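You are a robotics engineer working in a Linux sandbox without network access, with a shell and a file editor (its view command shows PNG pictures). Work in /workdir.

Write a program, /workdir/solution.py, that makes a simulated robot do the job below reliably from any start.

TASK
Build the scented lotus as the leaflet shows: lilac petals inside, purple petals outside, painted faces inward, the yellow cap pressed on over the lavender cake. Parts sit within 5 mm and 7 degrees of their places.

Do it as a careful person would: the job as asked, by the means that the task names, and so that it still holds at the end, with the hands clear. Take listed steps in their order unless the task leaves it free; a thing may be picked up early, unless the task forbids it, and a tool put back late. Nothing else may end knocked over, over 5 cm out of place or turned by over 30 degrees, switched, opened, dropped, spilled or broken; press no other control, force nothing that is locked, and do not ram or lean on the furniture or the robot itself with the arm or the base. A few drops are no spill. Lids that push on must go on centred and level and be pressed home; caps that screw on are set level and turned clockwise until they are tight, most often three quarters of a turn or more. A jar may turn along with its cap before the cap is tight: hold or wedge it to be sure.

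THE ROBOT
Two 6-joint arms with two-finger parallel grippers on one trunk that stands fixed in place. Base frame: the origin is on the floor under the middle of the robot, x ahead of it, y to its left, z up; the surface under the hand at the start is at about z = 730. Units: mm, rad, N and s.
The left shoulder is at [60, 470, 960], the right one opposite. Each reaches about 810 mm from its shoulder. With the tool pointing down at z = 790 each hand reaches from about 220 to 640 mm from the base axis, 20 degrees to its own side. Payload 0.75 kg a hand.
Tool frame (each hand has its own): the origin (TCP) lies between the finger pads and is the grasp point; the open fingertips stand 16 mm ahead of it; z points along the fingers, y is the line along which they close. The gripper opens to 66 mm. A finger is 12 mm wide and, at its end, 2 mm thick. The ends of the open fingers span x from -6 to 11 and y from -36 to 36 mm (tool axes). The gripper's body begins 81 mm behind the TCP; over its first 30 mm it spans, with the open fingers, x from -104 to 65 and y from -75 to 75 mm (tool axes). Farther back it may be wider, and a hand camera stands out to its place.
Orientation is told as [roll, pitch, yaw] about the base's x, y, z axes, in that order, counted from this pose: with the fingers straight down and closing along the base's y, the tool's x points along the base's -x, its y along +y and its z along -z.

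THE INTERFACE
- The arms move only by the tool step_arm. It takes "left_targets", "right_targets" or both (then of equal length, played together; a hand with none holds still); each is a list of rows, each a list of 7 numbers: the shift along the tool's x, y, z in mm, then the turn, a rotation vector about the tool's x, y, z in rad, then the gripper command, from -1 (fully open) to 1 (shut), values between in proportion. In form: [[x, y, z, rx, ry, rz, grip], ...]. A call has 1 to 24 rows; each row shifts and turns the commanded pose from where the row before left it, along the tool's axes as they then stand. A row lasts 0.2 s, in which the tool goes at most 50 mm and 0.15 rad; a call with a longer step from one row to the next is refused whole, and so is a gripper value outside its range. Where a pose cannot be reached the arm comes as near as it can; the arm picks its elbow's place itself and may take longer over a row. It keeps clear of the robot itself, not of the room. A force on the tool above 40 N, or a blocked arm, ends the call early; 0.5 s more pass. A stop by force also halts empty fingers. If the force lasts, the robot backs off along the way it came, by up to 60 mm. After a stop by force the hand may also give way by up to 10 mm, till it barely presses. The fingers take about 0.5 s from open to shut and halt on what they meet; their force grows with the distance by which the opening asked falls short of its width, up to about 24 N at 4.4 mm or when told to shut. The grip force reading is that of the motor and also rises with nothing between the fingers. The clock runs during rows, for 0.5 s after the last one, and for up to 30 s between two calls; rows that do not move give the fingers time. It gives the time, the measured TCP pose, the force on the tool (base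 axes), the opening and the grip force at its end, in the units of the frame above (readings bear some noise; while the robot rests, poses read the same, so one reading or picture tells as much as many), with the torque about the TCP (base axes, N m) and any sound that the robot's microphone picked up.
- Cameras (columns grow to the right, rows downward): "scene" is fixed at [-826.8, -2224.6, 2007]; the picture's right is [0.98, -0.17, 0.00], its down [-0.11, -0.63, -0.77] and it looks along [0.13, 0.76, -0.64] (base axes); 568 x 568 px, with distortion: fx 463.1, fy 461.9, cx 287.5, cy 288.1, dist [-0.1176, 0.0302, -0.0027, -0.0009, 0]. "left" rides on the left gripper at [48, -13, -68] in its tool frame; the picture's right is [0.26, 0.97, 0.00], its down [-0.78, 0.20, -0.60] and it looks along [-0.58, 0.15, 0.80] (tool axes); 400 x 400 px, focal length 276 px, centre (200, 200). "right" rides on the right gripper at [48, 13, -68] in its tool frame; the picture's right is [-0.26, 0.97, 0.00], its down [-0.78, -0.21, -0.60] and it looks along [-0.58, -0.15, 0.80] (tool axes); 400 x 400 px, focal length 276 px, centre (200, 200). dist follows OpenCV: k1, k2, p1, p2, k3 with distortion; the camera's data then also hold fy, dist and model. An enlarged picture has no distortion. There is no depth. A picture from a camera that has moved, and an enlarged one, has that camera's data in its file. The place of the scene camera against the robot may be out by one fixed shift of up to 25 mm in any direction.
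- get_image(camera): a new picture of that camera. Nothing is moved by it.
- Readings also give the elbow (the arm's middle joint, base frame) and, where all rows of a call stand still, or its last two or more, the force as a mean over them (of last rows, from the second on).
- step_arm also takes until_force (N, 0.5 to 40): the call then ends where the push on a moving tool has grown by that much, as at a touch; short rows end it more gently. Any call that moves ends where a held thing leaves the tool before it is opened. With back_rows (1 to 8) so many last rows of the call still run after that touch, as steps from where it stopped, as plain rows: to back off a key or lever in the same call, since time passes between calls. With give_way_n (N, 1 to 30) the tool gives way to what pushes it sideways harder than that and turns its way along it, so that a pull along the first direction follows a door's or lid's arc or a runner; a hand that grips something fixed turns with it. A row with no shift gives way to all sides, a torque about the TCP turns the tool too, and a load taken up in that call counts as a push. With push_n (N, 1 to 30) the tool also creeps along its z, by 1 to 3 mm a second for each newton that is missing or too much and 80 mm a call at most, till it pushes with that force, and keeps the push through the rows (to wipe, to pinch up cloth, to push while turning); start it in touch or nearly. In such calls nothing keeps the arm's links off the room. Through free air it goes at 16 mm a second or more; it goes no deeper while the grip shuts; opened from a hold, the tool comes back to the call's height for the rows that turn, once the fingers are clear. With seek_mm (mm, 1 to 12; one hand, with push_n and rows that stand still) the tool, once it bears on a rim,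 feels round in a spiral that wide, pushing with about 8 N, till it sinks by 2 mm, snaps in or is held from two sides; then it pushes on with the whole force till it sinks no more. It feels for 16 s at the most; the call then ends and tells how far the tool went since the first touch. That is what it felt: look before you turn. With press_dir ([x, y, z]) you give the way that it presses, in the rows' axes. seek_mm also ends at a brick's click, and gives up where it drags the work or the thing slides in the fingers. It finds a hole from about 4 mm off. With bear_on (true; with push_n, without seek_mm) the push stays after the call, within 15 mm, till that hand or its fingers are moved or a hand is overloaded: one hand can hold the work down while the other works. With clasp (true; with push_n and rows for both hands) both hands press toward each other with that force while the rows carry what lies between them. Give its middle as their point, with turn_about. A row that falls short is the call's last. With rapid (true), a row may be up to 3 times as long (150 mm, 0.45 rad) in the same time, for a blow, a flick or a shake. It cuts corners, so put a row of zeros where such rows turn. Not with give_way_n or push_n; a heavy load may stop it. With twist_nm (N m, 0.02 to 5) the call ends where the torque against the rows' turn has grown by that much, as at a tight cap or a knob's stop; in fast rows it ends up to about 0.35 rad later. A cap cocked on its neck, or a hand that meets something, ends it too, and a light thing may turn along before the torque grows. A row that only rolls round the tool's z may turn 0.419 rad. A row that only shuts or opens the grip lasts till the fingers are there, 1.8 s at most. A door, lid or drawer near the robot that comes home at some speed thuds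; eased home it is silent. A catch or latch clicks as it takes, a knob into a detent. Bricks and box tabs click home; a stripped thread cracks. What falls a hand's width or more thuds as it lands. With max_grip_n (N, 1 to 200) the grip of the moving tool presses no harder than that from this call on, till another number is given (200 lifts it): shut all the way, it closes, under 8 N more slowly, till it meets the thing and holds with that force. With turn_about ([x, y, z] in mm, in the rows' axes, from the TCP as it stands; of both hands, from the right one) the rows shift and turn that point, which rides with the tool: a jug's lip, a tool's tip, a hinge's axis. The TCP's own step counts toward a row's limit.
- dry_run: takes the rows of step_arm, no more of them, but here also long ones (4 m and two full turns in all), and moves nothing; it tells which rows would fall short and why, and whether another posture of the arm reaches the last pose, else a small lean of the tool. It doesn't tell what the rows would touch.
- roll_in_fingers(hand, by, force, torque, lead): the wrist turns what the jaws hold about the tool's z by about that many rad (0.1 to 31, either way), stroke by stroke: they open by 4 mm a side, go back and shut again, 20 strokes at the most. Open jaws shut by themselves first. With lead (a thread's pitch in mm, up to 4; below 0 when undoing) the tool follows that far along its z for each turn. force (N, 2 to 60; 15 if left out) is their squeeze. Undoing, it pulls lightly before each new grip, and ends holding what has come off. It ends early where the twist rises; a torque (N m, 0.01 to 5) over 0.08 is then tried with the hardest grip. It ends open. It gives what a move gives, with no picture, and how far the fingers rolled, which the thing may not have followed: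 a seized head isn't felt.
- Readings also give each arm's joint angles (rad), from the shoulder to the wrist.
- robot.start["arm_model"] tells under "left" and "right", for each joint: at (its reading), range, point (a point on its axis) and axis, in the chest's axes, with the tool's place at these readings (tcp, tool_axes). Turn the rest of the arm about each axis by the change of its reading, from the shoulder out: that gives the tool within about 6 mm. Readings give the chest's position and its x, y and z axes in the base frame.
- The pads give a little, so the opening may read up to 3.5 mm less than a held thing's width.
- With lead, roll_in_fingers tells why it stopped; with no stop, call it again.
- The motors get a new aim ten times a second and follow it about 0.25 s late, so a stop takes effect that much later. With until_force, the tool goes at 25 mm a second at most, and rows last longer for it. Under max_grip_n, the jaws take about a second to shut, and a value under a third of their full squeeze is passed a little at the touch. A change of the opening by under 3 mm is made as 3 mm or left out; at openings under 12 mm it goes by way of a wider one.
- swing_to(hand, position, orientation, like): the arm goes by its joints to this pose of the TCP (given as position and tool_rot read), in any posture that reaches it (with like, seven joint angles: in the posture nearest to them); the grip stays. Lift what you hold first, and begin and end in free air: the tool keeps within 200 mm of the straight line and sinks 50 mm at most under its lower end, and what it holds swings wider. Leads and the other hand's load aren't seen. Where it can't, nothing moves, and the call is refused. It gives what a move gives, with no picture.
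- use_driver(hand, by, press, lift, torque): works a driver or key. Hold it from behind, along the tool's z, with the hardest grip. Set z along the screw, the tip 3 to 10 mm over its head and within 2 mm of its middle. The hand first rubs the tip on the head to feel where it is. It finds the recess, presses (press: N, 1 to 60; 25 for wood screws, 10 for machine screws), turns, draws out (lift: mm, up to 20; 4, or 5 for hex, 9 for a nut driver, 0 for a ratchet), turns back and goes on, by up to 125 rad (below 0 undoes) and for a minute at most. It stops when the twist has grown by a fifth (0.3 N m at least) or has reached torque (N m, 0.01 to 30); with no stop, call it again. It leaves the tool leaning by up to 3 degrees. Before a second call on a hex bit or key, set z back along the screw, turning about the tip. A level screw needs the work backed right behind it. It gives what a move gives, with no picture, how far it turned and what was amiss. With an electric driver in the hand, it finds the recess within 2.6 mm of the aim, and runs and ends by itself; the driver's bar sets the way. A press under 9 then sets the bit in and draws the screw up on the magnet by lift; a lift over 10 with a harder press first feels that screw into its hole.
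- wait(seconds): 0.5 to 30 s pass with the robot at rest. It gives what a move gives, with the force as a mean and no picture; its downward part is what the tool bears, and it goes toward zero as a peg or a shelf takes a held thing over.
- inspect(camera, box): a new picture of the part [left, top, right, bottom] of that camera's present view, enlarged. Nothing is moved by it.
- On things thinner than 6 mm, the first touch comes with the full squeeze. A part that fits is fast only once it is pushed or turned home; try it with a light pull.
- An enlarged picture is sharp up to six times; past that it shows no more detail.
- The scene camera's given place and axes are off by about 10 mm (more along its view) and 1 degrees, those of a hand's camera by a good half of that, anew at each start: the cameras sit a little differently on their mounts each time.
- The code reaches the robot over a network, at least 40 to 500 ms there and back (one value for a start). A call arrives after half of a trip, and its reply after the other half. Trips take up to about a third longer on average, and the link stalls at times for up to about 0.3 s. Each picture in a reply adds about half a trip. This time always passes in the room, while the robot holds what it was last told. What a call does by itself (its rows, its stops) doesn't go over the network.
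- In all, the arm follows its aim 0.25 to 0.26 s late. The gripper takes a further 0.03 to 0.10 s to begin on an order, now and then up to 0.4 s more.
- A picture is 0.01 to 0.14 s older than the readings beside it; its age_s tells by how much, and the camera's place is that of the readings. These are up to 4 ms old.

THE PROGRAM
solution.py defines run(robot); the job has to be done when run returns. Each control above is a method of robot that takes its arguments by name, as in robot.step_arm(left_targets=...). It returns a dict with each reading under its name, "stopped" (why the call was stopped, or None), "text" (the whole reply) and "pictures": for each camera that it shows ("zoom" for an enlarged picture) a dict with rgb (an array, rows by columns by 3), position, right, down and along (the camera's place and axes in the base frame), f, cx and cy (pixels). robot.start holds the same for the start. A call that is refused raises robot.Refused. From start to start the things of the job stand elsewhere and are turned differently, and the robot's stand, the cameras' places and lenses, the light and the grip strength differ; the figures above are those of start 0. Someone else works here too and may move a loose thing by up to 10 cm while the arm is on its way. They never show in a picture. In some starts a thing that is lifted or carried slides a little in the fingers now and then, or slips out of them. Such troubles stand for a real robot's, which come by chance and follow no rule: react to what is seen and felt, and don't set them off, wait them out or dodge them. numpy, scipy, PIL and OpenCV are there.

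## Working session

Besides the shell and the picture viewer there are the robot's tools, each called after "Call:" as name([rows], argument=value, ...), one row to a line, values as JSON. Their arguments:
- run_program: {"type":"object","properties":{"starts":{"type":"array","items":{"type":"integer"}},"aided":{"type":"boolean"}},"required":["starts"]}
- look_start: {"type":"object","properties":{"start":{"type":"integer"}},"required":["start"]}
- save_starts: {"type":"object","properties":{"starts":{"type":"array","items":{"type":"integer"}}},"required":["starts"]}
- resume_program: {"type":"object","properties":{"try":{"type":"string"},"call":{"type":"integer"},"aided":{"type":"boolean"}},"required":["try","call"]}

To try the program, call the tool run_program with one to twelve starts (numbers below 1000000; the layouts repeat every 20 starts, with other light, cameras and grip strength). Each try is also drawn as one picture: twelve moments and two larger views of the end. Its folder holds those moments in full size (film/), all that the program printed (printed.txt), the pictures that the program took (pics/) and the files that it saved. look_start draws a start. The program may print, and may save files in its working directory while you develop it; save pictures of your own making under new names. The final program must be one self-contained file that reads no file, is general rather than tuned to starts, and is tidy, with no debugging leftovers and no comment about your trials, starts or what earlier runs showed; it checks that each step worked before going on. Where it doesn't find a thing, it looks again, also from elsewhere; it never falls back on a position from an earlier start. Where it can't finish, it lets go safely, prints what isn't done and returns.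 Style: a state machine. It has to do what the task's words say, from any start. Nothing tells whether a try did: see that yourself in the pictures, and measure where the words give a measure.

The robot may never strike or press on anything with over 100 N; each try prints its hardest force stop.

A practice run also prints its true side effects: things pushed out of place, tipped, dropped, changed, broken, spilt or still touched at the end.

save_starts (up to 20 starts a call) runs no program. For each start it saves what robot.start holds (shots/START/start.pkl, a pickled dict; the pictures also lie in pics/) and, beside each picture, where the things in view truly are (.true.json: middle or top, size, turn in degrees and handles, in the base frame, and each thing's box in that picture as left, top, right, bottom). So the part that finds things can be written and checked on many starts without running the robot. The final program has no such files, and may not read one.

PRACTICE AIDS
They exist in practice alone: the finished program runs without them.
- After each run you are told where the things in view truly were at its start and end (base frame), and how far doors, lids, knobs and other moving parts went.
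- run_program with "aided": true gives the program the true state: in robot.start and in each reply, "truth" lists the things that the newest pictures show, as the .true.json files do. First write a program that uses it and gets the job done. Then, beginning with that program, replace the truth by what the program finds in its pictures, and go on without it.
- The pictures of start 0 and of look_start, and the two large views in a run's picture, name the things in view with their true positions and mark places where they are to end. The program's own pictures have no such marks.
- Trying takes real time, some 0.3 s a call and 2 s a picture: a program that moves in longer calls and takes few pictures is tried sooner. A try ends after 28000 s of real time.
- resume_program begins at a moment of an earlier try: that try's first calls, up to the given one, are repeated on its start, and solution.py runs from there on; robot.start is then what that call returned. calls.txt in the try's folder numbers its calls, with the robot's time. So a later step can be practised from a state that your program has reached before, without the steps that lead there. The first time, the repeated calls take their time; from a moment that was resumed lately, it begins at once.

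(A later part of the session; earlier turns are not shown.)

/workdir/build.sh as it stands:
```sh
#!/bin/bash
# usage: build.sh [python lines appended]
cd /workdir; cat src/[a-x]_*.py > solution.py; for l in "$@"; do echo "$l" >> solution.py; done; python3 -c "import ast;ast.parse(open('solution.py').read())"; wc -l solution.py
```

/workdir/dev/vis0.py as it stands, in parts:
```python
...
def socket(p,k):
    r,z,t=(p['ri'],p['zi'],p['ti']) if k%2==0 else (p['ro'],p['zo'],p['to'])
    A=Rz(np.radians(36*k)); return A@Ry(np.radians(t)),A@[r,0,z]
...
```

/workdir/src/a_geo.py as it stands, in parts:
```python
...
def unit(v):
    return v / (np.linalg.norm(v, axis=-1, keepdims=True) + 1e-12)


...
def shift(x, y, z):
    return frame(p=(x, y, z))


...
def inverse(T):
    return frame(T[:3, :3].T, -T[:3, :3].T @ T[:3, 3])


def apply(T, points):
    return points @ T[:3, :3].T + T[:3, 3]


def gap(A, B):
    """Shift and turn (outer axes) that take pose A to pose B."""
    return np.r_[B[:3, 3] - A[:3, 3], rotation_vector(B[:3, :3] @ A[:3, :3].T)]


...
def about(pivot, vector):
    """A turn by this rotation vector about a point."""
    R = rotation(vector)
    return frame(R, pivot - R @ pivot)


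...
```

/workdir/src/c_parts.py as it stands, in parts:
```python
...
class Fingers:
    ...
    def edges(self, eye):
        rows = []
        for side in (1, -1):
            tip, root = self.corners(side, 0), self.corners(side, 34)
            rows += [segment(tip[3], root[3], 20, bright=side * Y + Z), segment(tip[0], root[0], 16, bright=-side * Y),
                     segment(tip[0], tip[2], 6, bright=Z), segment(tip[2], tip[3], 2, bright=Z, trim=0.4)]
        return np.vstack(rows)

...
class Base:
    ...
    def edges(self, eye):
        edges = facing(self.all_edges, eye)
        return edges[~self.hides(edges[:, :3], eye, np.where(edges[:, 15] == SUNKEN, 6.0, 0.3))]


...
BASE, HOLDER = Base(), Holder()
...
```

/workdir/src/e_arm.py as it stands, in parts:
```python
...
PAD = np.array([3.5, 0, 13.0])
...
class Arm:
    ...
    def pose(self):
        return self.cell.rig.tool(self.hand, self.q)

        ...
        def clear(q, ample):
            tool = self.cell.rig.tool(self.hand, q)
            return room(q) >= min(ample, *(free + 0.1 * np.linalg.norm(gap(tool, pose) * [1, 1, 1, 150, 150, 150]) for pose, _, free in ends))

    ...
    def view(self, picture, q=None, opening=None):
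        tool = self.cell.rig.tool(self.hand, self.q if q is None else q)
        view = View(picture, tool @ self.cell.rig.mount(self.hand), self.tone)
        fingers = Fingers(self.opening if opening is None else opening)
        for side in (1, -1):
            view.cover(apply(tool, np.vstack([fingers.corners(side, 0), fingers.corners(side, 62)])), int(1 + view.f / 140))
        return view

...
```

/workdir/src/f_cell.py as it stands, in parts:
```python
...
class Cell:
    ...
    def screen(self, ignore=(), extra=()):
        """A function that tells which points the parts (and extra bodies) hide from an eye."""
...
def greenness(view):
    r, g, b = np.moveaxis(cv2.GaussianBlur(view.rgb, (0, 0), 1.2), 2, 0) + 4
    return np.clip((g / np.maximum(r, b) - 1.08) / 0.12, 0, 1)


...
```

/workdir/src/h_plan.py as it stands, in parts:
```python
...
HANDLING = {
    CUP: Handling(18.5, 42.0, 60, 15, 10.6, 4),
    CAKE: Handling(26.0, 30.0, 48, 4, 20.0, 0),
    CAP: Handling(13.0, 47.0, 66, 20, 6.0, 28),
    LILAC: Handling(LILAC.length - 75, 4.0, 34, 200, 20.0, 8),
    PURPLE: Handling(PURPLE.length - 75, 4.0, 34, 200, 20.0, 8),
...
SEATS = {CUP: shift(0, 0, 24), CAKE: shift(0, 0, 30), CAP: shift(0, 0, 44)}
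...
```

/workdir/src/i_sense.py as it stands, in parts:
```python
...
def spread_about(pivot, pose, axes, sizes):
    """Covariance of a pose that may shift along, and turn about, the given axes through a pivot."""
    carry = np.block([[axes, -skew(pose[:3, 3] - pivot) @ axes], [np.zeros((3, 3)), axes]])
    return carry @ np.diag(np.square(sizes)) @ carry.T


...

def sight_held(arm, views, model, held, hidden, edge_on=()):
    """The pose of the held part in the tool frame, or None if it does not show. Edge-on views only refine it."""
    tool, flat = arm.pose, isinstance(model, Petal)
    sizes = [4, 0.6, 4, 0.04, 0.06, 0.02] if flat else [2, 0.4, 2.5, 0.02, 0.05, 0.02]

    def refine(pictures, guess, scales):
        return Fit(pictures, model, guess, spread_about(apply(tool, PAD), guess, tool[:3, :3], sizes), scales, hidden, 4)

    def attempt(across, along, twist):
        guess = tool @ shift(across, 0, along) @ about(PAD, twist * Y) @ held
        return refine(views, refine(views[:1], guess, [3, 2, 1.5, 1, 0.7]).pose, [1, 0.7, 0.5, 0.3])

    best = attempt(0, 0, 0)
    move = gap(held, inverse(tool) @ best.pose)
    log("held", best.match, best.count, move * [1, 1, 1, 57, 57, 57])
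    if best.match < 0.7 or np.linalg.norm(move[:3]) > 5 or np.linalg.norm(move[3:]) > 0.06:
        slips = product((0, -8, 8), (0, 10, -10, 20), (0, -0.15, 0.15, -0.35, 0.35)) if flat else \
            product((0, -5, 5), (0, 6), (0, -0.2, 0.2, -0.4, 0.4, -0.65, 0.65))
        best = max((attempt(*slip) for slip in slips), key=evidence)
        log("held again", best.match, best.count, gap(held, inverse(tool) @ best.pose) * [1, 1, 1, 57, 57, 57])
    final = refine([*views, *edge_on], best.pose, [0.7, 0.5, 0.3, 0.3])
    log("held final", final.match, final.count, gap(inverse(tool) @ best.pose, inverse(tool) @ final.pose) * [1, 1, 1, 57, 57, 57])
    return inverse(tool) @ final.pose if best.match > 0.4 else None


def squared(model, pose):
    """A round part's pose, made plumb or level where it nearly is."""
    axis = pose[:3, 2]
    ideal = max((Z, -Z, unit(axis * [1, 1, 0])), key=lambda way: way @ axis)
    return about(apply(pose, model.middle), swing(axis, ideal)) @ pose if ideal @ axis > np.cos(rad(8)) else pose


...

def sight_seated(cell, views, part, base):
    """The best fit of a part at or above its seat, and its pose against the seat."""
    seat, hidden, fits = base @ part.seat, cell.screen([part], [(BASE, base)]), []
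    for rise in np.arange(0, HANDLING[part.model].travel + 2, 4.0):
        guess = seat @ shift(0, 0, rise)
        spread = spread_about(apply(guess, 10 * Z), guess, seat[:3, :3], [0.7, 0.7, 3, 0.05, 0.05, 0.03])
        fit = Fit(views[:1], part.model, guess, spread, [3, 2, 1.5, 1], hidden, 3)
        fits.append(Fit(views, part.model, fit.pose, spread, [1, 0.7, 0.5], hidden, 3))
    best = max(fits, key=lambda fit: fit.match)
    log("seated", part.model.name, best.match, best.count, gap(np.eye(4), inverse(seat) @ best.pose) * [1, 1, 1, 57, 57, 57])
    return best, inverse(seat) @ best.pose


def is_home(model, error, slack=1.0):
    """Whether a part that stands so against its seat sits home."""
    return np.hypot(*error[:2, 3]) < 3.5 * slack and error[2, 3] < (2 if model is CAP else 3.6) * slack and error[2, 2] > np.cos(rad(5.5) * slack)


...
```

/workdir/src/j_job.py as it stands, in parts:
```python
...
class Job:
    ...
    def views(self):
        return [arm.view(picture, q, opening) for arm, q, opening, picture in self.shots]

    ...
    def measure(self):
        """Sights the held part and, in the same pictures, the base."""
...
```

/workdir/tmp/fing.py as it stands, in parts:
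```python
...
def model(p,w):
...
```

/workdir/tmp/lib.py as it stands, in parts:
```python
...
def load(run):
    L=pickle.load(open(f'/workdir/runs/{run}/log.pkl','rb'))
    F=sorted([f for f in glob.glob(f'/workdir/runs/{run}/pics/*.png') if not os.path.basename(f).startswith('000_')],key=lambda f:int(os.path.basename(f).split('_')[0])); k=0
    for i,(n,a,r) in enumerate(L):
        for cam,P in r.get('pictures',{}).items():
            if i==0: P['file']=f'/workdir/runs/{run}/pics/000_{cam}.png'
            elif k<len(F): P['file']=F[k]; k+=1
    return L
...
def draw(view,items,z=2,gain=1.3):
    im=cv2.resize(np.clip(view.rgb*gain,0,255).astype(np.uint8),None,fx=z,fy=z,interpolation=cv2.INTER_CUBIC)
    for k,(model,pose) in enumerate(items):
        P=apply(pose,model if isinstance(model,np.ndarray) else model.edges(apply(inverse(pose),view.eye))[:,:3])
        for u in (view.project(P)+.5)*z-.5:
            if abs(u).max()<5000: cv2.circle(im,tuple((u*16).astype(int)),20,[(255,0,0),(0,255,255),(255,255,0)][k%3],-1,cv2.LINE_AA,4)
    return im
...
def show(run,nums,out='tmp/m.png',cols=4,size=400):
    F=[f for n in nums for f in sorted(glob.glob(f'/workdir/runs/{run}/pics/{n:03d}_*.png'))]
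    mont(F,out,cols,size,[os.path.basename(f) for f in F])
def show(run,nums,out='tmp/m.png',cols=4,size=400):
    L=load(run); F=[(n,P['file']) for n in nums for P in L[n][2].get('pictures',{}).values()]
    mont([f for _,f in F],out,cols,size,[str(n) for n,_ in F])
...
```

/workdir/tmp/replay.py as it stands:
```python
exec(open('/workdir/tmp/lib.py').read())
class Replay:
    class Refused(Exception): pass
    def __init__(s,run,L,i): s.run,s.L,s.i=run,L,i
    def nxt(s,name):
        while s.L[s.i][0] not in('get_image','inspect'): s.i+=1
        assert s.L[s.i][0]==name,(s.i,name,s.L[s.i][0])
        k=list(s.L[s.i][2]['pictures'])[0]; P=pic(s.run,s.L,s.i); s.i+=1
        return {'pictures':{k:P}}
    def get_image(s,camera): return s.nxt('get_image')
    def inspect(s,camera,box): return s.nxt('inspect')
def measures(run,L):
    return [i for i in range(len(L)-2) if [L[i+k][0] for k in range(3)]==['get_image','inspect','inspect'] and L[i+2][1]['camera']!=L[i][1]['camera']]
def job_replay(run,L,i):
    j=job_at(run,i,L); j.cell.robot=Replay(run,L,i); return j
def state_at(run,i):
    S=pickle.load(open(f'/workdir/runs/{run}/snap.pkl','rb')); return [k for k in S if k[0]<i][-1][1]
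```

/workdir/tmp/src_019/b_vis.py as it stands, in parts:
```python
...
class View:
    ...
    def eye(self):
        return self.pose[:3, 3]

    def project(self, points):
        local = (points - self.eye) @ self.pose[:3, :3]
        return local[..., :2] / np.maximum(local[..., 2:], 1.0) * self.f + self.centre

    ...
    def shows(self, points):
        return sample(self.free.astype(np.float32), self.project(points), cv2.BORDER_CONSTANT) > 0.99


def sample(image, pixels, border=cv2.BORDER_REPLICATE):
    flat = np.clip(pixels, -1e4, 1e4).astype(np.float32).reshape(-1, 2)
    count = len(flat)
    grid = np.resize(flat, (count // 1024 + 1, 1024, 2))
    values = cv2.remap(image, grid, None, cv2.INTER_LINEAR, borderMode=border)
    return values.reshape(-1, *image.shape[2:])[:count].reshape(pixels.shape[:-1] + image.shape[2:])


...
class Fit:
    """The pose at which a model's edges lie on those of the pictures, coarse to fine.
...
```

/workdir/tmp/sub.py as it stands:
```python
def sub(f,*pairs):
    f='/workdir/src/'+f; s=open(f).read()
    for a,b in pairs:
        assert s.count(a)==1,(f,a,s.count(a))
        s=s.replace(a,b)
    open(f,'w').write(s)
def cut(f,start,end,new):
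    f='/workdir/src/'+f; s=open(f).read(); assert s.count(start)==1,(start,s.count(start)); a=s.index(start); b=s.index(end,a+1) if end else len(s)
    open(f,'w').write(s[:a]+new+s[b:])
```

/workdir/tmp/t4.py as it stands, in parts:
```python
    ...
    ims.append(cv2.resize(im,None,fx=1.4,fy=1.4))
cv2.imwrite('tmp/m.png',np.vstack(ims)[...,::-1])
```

```bash
cd /workdir && cat tmp/sub.py && python3 - <<'E'
exec(open('tmp/sub.py').read())
cut('i_sense.py','def sight_held(','def squared(','''def sight_held(arm, views, model, held, hidden, edge_on=()):
    """The pose of the held part in the tool frame, or None if it does not show.

    The fingers keep a petal in their plane, so only edge-on views may tell how it stands out of it."""
    tool, flat = arm.pose, isinstance(model, Petal)
    sizes = [3, 0.6, 3, 0.02, 0.05, 0.02] if flat else [2, 0.4, 2.5, 0.02, 0.05, 0.02]

    def refine(pictures, guess, scales, sizes):
        return Fit(pictures, model, guess, spread_about(apply(tool, PAD), guess, tool[:3, :3], sizes), scales, hidden, 4)

    def attempt(across, along, twist):
        guess, loose = tool @ shift(across, 0, along) @ about(PAD, twist * Y) @ held, [4, 0.05, 4, 0.001, 0.06, 0.001] if edge_on else sizes
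        return refine(views, refine(views[:1], guess, [3, 2, 1.5, 1, 0.7], loose).pose, [1, 0.7, 0.5], loose)

    best = attempt(0, 0, 0)
    move = gap(held, inverse(tool) @ best.pose)
    log("held", best.match, best.count, move * [1, 1, 1, 57, 57, 57])
    if best.match < 0.7 or np.linalg.norm(move[:3]) > 5 or np.linalg.norm(move[3:]) > 0.06:
        slips = product((0, -8, 8), (0, 10, -10, 20), (0, -0.15, 0.15, -0.35, 0.35)) if flat else \\
            product((0, -5, 5), (0, 6), (0, -0.2, 0.2, -0.4, 0.4, -0.65, 0.65))
        best = max((attempt(*slip) for slip in slips), key=evidence)
        log("held again", best.match, best.count, gap(held, inverse(tool) @ best.pose) * [1, 1, 1, 57, 57, 57])
    final = refine([*views, *edge_on], best.pose, [1.5, 1, 0.7, 0.5, 0.3][0 if edge_on else 2:], sizes)
    log("held final", final.match, final.count, gap(inverse(tool) @ best.pose, inverse(tool) @ final.pose) * [1, 1, 1, 57, 57, 57])
    return inverse(tool) @ final.pose if best.match > 0.4 else None


''')
cut('i_sense.py','def sight_seated(','def is_home(','''def looks_empty(view, seat, hidden):
    """Whether the picture shows the green of the base where a petal in this seat would leave its socket."""
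    sight = unit(apply(inverse(seat), view.eye))
    points = apply(seat, np.array(list(product([2 * np.sign(sight[0])], (-6, -3, 0, 3, 6), (21, 23, 25)))))
    points = points[view.shows(points) & ~hidden(points, view.eye)]
    return abs(sight[0]) > 0.35 and len(points) > 5 and sample(greenness(view), view.project(points)).mean() > 0.5


def sight_seated(cell, views, part, base):
    """The best fit of a part at, above or beside its seat, and its pose against the seat."""
    seat, hidden, fits = base @ part.seat, cell.screen([part], [(BASE, base)]), []
    offsets = [(0, 0, rise) for rise in np.arange(0, HANDLING[part.model].travel + 2, 4.0)]
    if part.model not in SEATS and looks_empty(views[-1], seat, hidden):
        offsets = product((-9, 9), (-5, 0, 5), (-6, 0))
    for offset in offsets:
        guess = seat @ shift(*offset)
        spread = spread_about(apply(guess, 10 * Z), guess, seat[:3, :3], [0.7, 0.7, 3, 0.05, 0.05, 0.03])
        fit = Fit(views[:1], part.model, guess, spread, [3, 2, 1.5, 1], hidden, 3)
        fits.append(Fit(views, part.model, fit.pose, spread, [1, 0.7, 0.5], hidden, 3))
    best = max(fits, key=lambda fit: fit.match)
    log("seated", part.model.name, best.match, best.count, gap(np.eye(4), inverse(seat) @ best.pose) * [1, 1, 1, 57, 57, 57])
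    return best, inverse(seat) @ best.pose


''')
E
cat > tmp/h1.py <<'E'
exec(open('/workdir/tmp/replay.py').read())
np.set_printoptions(precision=1)
out=[]
def log(*a):
    if a[0].startswith('held'): out.append(' '.join(map(_f,a[1:])))
for run in sys.argv[1:]:
    L=load(run)
    for i in measures(run,L):
        j=job_replay(run,L,i); st=state_at(run,i); print(run[-3:],i,st[:2],j.part.model.name[:1],end=' '); out.clear()
        j.held=inverse(j.grasp.grip); j.held[1,3]=0
        try: j.measure(); print(*out,'|',j.offset()[:3,3])
        except Setback as e: print(e)
E
(python3 tmp/h1.py 024_start134 > tmp/o1.txt 2>&1 &  python3 tmp/h1.py 024_start126 > tmp/o2.txt 2>&1; wait); tail -n 32 tmp/o1.txt; head -24 tmp/o2.txt
```

```text
def sub(f,*pairs):
    f='/workdir/src/'+f; s=open(f).read()
    for a,b in pairs:
        assert s.count(a)==1,(f,a,s.count(a))
        s=s.replace(a,b)
    open(f,'w').write(s)
def cut(f,start,end,new):
    f='/workdir/src/'+f; s=open(f).read(); assert s.count(start)==1,(start,s.count(start)); a=s.index(start); b=s.index(end,a+1) if end else len(s)
    open(f,'w').write(s[:a]+new+s[b:])
134 696 al p 0.60 163 [-1.   0.  -1.9 -0.   0.6 -0. ] 0.61 163 [-1.   0.  -1.9 -0.   0.6 -0. ] 0.65 407 [ 0.   0.2  0.3 -0.4 -0.2 -0.1] | [ 2.2  0.7 34.2]
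134 706 pr p 0.55 100 [ 0.2  0.  -5.5 -0.  -0.   0. ] 0.56 101 [ 0.2  0.  -5.5 -0.  -0.1  0. ] 0.60 221 [ 2.6  2.2  1.  -1.3  1.6  0.6] | [-0.1  0.   3. ]
134 711 al p 0.56 166 [ 1.4  0.  -2.8  0.   0.8  0. ] 0.56 166 [ 1.4 -0.  -2.8  0.   0.8  0. ] 0.65 401 [ 0.7  0.7  0.3 -0.5  0.7  0.9] | [-7.1 -7.8 40.8]
134 720 pr p 0.62 167 [ 3.3  0.  -2.1 -0.   3.7 -0. ] 0.62 168 [ 3.4  0.  -2.1 -0.   4.  -0. ] 0.62 313 [-0.9 -0.6 -0.6  0.4 -2.2  0.6] | [-9.8 -3.3  0.1]
134 725 al p 0.58 167 [ 3.2  0.  -2.  -0.   3.4 -0. ] 0.58 167 [ 3.2  0.  -2.  -0.   3.4 -0. ] 0.61 411 [-0.4 -0.4 -0.  -0.1 -0.2 -0.3] | [ 0.  -3.3 37.1]
134 732 al p 0.55 167 [ 4.1 -0.  -3.2  0.   2.5  0. ] 0.55 167 [ 4.1 -0.  -3.2  0.   2.5  0. ] 0.64 403 [ 0.4  0.4  0.1 -0.2  0.5  0.7] | [-5.1 -1.2 39.8]
134 749 al p 0.56 166 [ 4.2 -0.  -2.8  0.   2.6  0. ] 0.56 166 [ 4.2 -0.  -2.8  0.   2.6  0. ] 0.64 401 [ 0.1  0.2  0.  -0.2  0.3  0.7] | [-8.2 -8.9 41.7]
134 758 al p 0.55 169 [ 7.  -0.  -3.5  0.   4.4  0. ] 0.56 172 [ 7.3  0.  -3.1 -0.   6.1 -0. ] 0.64 406 [ 0.1  0.4 -0.3 -0.2 -1.3  0.7] | [-2.7 -1.9 39.6]
134 766 al p 0.57 171 [ 9.8 -0.  -4.4  0.   6.2  0. ] 0.57 171 [ 9.8 -0.  -4.4  0.   6.2  0. ] 0.64 413 [ 0.3  0.2  0.1 -0.   0.4  0.7] | [-7.2 -1.8 39.7]
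134 773 al p 0.57 173 [12.3 -0.  -5.3  0.   7.9  0. ] 0.58 173 [12.3 -0.  -5.3  0.   7.9  0. ] 0.64 417 [ 0.6  0.4  0.2 -0.3  0.6  0.7] | [-3.4 -0.9 38.4]
134 790 al p 0.59 174 [12.8 -0.  -5.   0.   8.1  0. ] 0.59 174 [12.8 -0.  -5.   0.   8.1  0. ] 0.65 418 [ 0.1  0.2  0.  -0.1  0.3  0.8] | [-12.   -8.6  46.7]
134 802 al p 0.48 179 [15.5 -0.   3.5  0.  10.1  0. ] 0.59 174 [12.7 -0.  -4.7  0.   8.1  0. ] 0.64 415 [ 0.1  0.1  0.  -0.1  0.3  0.7] | [-6.3 -6.7 41.2]
134 810 pr p 0.58 169 [13.4  0.  -3.7  0.   8.8  0. ] 0.59 168 [13.4 -0.  -3.8  0.   8.7  0. ] 0.65 385 [-0.8 -0.5 -0.4  0.3 -0.5  0.6] | [-11.    0.3  -1.5]
134 815 al p 0.55 177 [15.  -0.   1.1  0.   9.8  0. ] 0.59 174 [13.1 -0.  -4.5  0.   8.2  0. ] 0.63 414 [-0.3 -0.2 -0.1  0.2  0.   0.7] | [ -7.8 -10.   39.5]
134 824 al p 0.59 174 [13.6 -0.  -5.4  0.   8.7  0. ] 0.59 174 [13.6 -0.  -5.4  0.   8.7  0. ] 0.64 421 [ 0.2  0.2  0.1 -0.   0.3  0.7] | [-5.5 -6.2 41.2]
134 828 al p 0.58 173 [13.7 -0.  -5.2  0.   8.6  0. ] 0.59 173 [13.7 -0.  -5.2  0.   8.5  0. ] 0.63 417 [ 0.1  0.2 -0.  -0.   0.2  0.8] | [ 1.6  0.3 34.3]
134 832 al p 0.45 178 [16.2 -0.   2.5  0.  10.6  0. ] 0.58 173 [13.6  0.  -5.2  0.   8.7  0. ] 0.63 424 [ 0.2  0.2  0.1 -0.1  0.2  0.7] | [-3.1 -2.1 37.4]
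134 845 al p 0.46 182 [19.3 -0.   1.8  0.  12.4  0. ] 0.59 176 [16.3 -0.  -6.   0.  10.4  0. ] 0.64 434 [ 0.2  0.2  0.1 -0.   0.2  0.7] | [-6.5 -2.8 41. ]
134 849 al p 0.41 178 [19.5 -0.   3.2  0.  11.1  0. ] 0.60 176 [16.5  0.  -6.1  0.  10.3  0. ] 0.63 434 [0.1 0.2 0.1 0.  0.  0.7] | [ 1.6 -0.3 34.4]
134 859 al p 0.56 178 [16.1 -0.  -6.1  0.  10.4  0. ] 0.56 178 [16.1  0.  -6.1  0.  10.4  0. ] 0.63 437 [ 0.4  0.2  0.1 -0.1  0.4  0.7] | [-1.3 -4.7 38.4]
134 863 al p 0.58 178 [16.2 -0.  -6.2  0.  10.4  0. ] 0.58 178 [16.2 -0.  -6.2  0.  10.3  0. ] 0.63 435 [ 0.4  0.3  0.1 -0.1  0.3  0.6] | [ 2.4 -1.  35.4]
134 873 pr p 0.37 141 [12.  -0.  -2.7  0.   7.5 -0. ] 0.56 117 [17.9  0.  -8.8 -0.  11.6  0. ] 0.54 255 [ 1.1  0.4  0.4 -0.1  0.7  0.5] | [-0.3 -0.2  2.4]
134 878 al p 0.55 185 [19.6  0.  -2.8 -0.  13.1  0. ] 0.59 183 [18.2  0.  -7.1  0.  11.9  0. ] 0.62 443 [ 0.9  0.7  0.1 -0.5  0.7  0.6] | [-12.3 -12.1  41.8]
134 888 pr p 0.49 174 [14.3  0.  -3.6  0.   9.   0. ] 0.60 183 [18.8 -0.  -6.   0.  12.5  0. ] 0.61 386 [ 0.1 -0.   0.1 -0.   0.2  0.4] | [-11.2  -3.1  -1.5]
134 893 al p 0.43 180 [22.1 -0.   0.3  0.  13.   0. ] 0.57 183 [19.3 -0.  -7.4  0.  12.6  0. ] 0.61 445 [-0.1 -0.2  0.   0.1  0.   0.4] | [-5.9 -7.2 40.2]
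134 902 al p 0.16 174 [-1.2  0.   6.6 -0.  -1.1  0. ] 0.56 184 [20.9 -0.  -8.1  0.  13.4  0. ] 0.62 447 [ 0.5  0.4  0.1 -0.2  0.5  0.8] | [-2.3 -1.2 39.3]
134 906 al p 0.33 180 [19.7 -0.   1.3  0.  12.   0. ] 0.56 185 [21.2 -0.  -8.2  0.  13.6  0. ] 0.61 443 [ 0.3  0.2  0.1 -0.   0.2  0.6] | [-7.3 -6.  41.7]
134 916 pr p 0.24 168 [-0.9 -0.   0.8  0.  -0.6 -0. ] 0.59 185 [21.9 -0.  -7.   0.  14.2  0. ] 0.64 445 [-0.7 -0.5 -0.2  0.3 -0.3  0.4] | [-12.7  -2.8   0.7]
134 927 al p 0.15 173 [-1.5  0.   6.4 -0.  -1.6  0. ] 0.56 185 [21.  -0.  -8.   0.  13.6  0. ] 0.62 446 [ 0.4  0.2  0.1 -0.1  0.5  0.7] | [-0.2 -3.7 37.3]
134 936 al p 0.16 171 [ 2.4  0.   3.5 -0.  -0.5  0. ] 0.56 186 [24.6  0.  -9.9  0.  16.   0. ] 0.62 449 [ 0.6  0.6  0.1 -0.2  0.5  0.7] | [-5.7 -1.1 40.3]
134 940 al p 0.18 174 [ 3.4 -0.   5.6  0.   0.9  0. ] 0.58 187 [24.9  0.  -9.5  0.  16.   0. ] 0.63 454 [ 0.4  0.3  0.1 -0.   0.3  0.6] | [ 0.1  0.6 33.7]
134 948 pr p 0.15 167 [-8.9  0.   1.5 -0.  -5.9  0. ] 0.56 122 [ 25.1   0.  -11.5  -0.   16.6   0. ] 0.55 259 [ 0.7  0.6  0.  -0.3  0.6  0.5] | [-0.2 -1.1  2.6]
126 166 al l 0.77 148 [ 0.5 -0.   4.   0.   0.6  0. ] 0.71 378 [-0.1 -0.1  0.2  0.2 -0.2  0.1] | [ 2.8  1.2 31.4]
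126 170 al l 0.76 151 [ 0.3 -0.   4.1  0.   0.4  0. ] 0.72 380 [ 0.  -0.   0.2  0.2 -0.1  0.1] | [-5.1  3.1 39.5]
126 179 al l 0.75 151 [ 0.4 -0.   3.9  0.   0.5  0. ] 0.71 381 [ 0.1 -0.4  0.3  0.5 -0.2 -0.1] | [-3.2  0.3 38.5]
126 187 al l 0.74 151 [ 0.4 -0.   4.   0.   0.5  0. ] 0.70 380 [ 0.1 -0.1  0.2  0.3 -0.   0. ] | [-4.9  2.1 38.1]
126 195 pr l 0.68 102 [ 1.5 -0.   4.7  0.   1.3  0. ] 0.73 98 [ 1.8 -0.   5.6  0.   1.5 -0. ] 0.65 218 [-1.1  2.3 -0.3 -2.3 -1.  -0.6] | [-10.7   3.4  -1.2]
126 226 al l 0.76 135 [-2.3 -0.   6.   0.  -1.2  0. ] 0.76 135 [-2.3 -0.   6.1  0.  -1.2  0. ] 0.73 353 [-0.1 -0.1  0.4  0.3 -0.4  0.1] | [-6.   3.3 28.8]
126 230 al l 0.72 153 [-2.5 -0.   6.2  0.  -1.6 -0. ] 0.72 153 [-2.4 -0.   6.2  0.  -1.6 -0. ] 0.68 361 [-0.  -0.1  0.   0.2  0.  -0.4] | [-7.7  4.1 40.2]
126 239 al l 0.74 153 [-2.6 -0.   6.   0.  -1.7  0. ] 0.74 153 [-2.6 -0.   6.   0.  -1.7  0. ] 0.72 365 [ 0.2 -0.4  0.2  0.5  0.2 -0.3] | [-5.6  2.1 38.3]
126 253 al l 0.68 149 [-2.1 -0.   6.3 -0.  -1.8 -0. ] 0.68 149 [-2.1 -0.   6.3  0.  -1.8 -0. ] 0.71 366 [ 0.1 -0.2  0.1  0.5  0.3 -0.2] | [-3.7 -0.5 37.5]
126 257 al l 0.71 149 [-2.2 -0.   6.2 -0.  -1.8 -0. ] 0.71 149 [-2.2 -0.   6.2  0.  -1.8 -0. ] 0.70 364 [ 0.  -0.1  0.1  0.4  0.1 -0.2] | [ 2.  -1.9 35. ]
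126 267 pr l 0.71 82 [-3.2 -0.   4.9  0.  -2.6 -0. ] 0.73 82 [-3.2 -0.   4.9  0.  -2.6 -0. ] 0.64 165 [ 0.9 -0.7  0.8  0.8  0.7 -0. ] | [0.2 0.6 1.2]
126 287 al l 0.76 145 [ 0.3 -0.   1.8  0.   0.7  0. ] 0.70 375 [-0.2 -0.1  0.1  0.3 -0.3  0.1] | [ 3.   1.6 31.1]
126 291 al l 0.74 150 [ 0.4 -0.   2.   0.   0.3  0. ] 0.72 376 [-0.4 -0.1  0.1  0.2 -0.5 -0.3] | [-7.1  2.8 40.5]
126 298 al l 0.75 148 [ 0.  -0.   1.6  0.   0.4  0. ] 0.70 378 [ 0.1 -0.4  0.3  0.6 -0.  -0.3] | [-4.5  4.1 37.7]
126 308 pr l 0.67 100 [-1.2 -0.   0.7  0.  -0.7  0. ] 0.73 100 [ 1.4 -0.   3.1  0.   1.4  0. ] 0.67 231 [-1.3  2.1 -0.4 -2.2 -1.1 -0.5] | [-10.3   2.7   1. ]
126 350 al l 0.77 148 [-1.1 -0.   2.8  0.   0.9  0. ] 0.72 374 [-0.1 -0.1  0.   0.3 -0.  -0.1] | [ 1.8  2.  31.7]
126 359 pr l 0.72 74 [-1.8 -0.   3.3  0.   0.4  0. ] 0.67 160 [-0.  -0.4 -0.5  0.7  0.   1.4] | [-1.4  1.3  0.7]
126 402 al l 0.75 142 [ 0.2 -0.  -2.2  0.   1.   0. ] 0.70 368 [-0.1 -0.1  0.2  0.4 -0.2  0. ] | [ 2.   1.2 36.6]
126 406 al l 0.74 145 [ 0.2 -0.  -2.2  0.   0.6  0. ] 0.70 367 [-0.1 -0.1  0.1  0.3 -0.2 -0.2] | [-6.8  4.1 39.9]
126 414 al l 0.72 145 [-0.2 -0.  -2.3  0.   0.4  0. ] 0.71 369 [ 0.2 -0.3  0.3  0.6 -0.1 -0.1] | [-7.1  1.5 39.7]
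126 424 pr l 0.70 69 [ 1.2 -0.  -0.7  0.   1.4  0. ] 0.65 219 [-1.1  1.6 -1.  -1.  -0.7  0.2] | [-9.2  0.9  1.4]
126 429 al l 0.74 144 [ 0.2 -0.  -2.   0.   0.7  0. ] 0.69 366 [-0.2  0.2 -0.   0.  -0.1 -0.2] | [-3.   4.8 39.9]
126 439 pr l 0.73 81 [ 1.1 -0.  -0.6  0.   1.2  0. ] 0.66 225 [-1.   1.6 -1.1 -1.1 -0.6  0.3] | [-9.5  2.   0.9]
126 480 al l 0.77 137 [ 0.2 -0.  -2.2  0.   0.5  0. ] 0.73 357 [-0.1 -0.1  0.   0.3 -0.1 -0. ] | [ 1.2  0.6 37.6]
```

```bash
cd /workdir && cat > tmp/h3.py <<'E'
exec(open('/workdir/tmp/replay.py').read())
_sh=sight_held; ims=[]
def sight_held(arm,views,model,held,hidden,edge_on=()):
    h=_sh(arm,views,model,held,hidden,edge_on); pose=arm.pose@h; v=views[0]
    E=apply(pose,model.edges(apply(inverse(pose),v.eye))[:,:3]); E=E[~hidden(E,v.eye)]
    ims.append(draw(v,[(E,np.eye(4))],z=2)); return h
for a in sys.argv[1:]:
    run,i=a.split(':'); i=int(i); L=load(run); j=job_replay(run,L,i); j.held=inverse(j.grasp.grip); j.held[1,3]=0; j.measure()
cv2.imwrite('tmp/m.png',np.vstack([np.hstack(ims[k:k+2]) for k in range(0,len(ims),2)])[...,::-1])
E
python3 tmp/h3.py 024_start134:696 024_start134:706 024_start123:422 024_start130:608
```

```text
(no output)
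```

View /workdir/tmp/m.png

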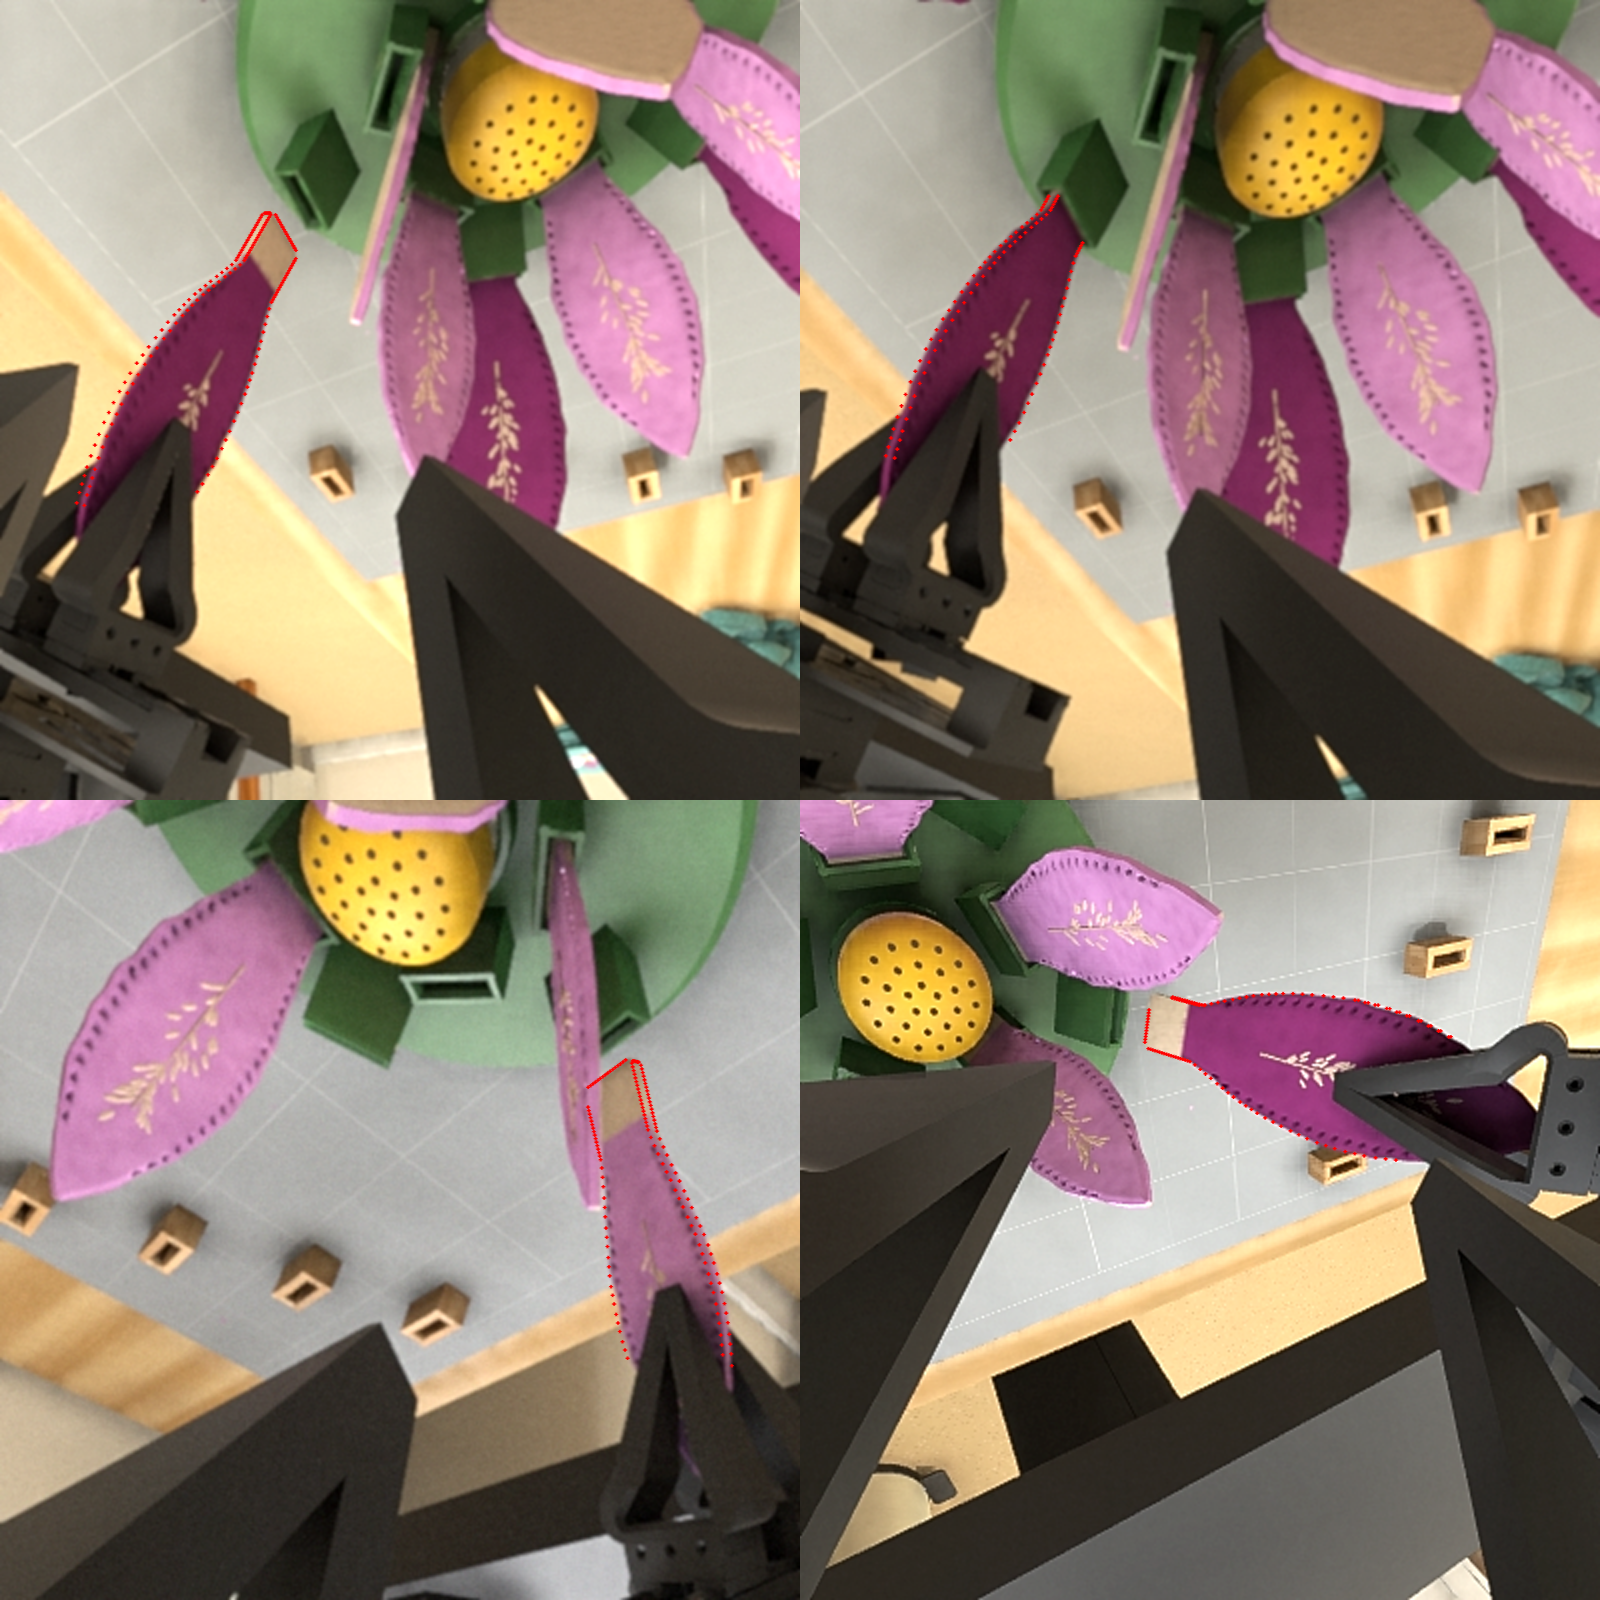

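```bash
cd /workdir && ./build.sh
```

```text
2337 solution.py
```

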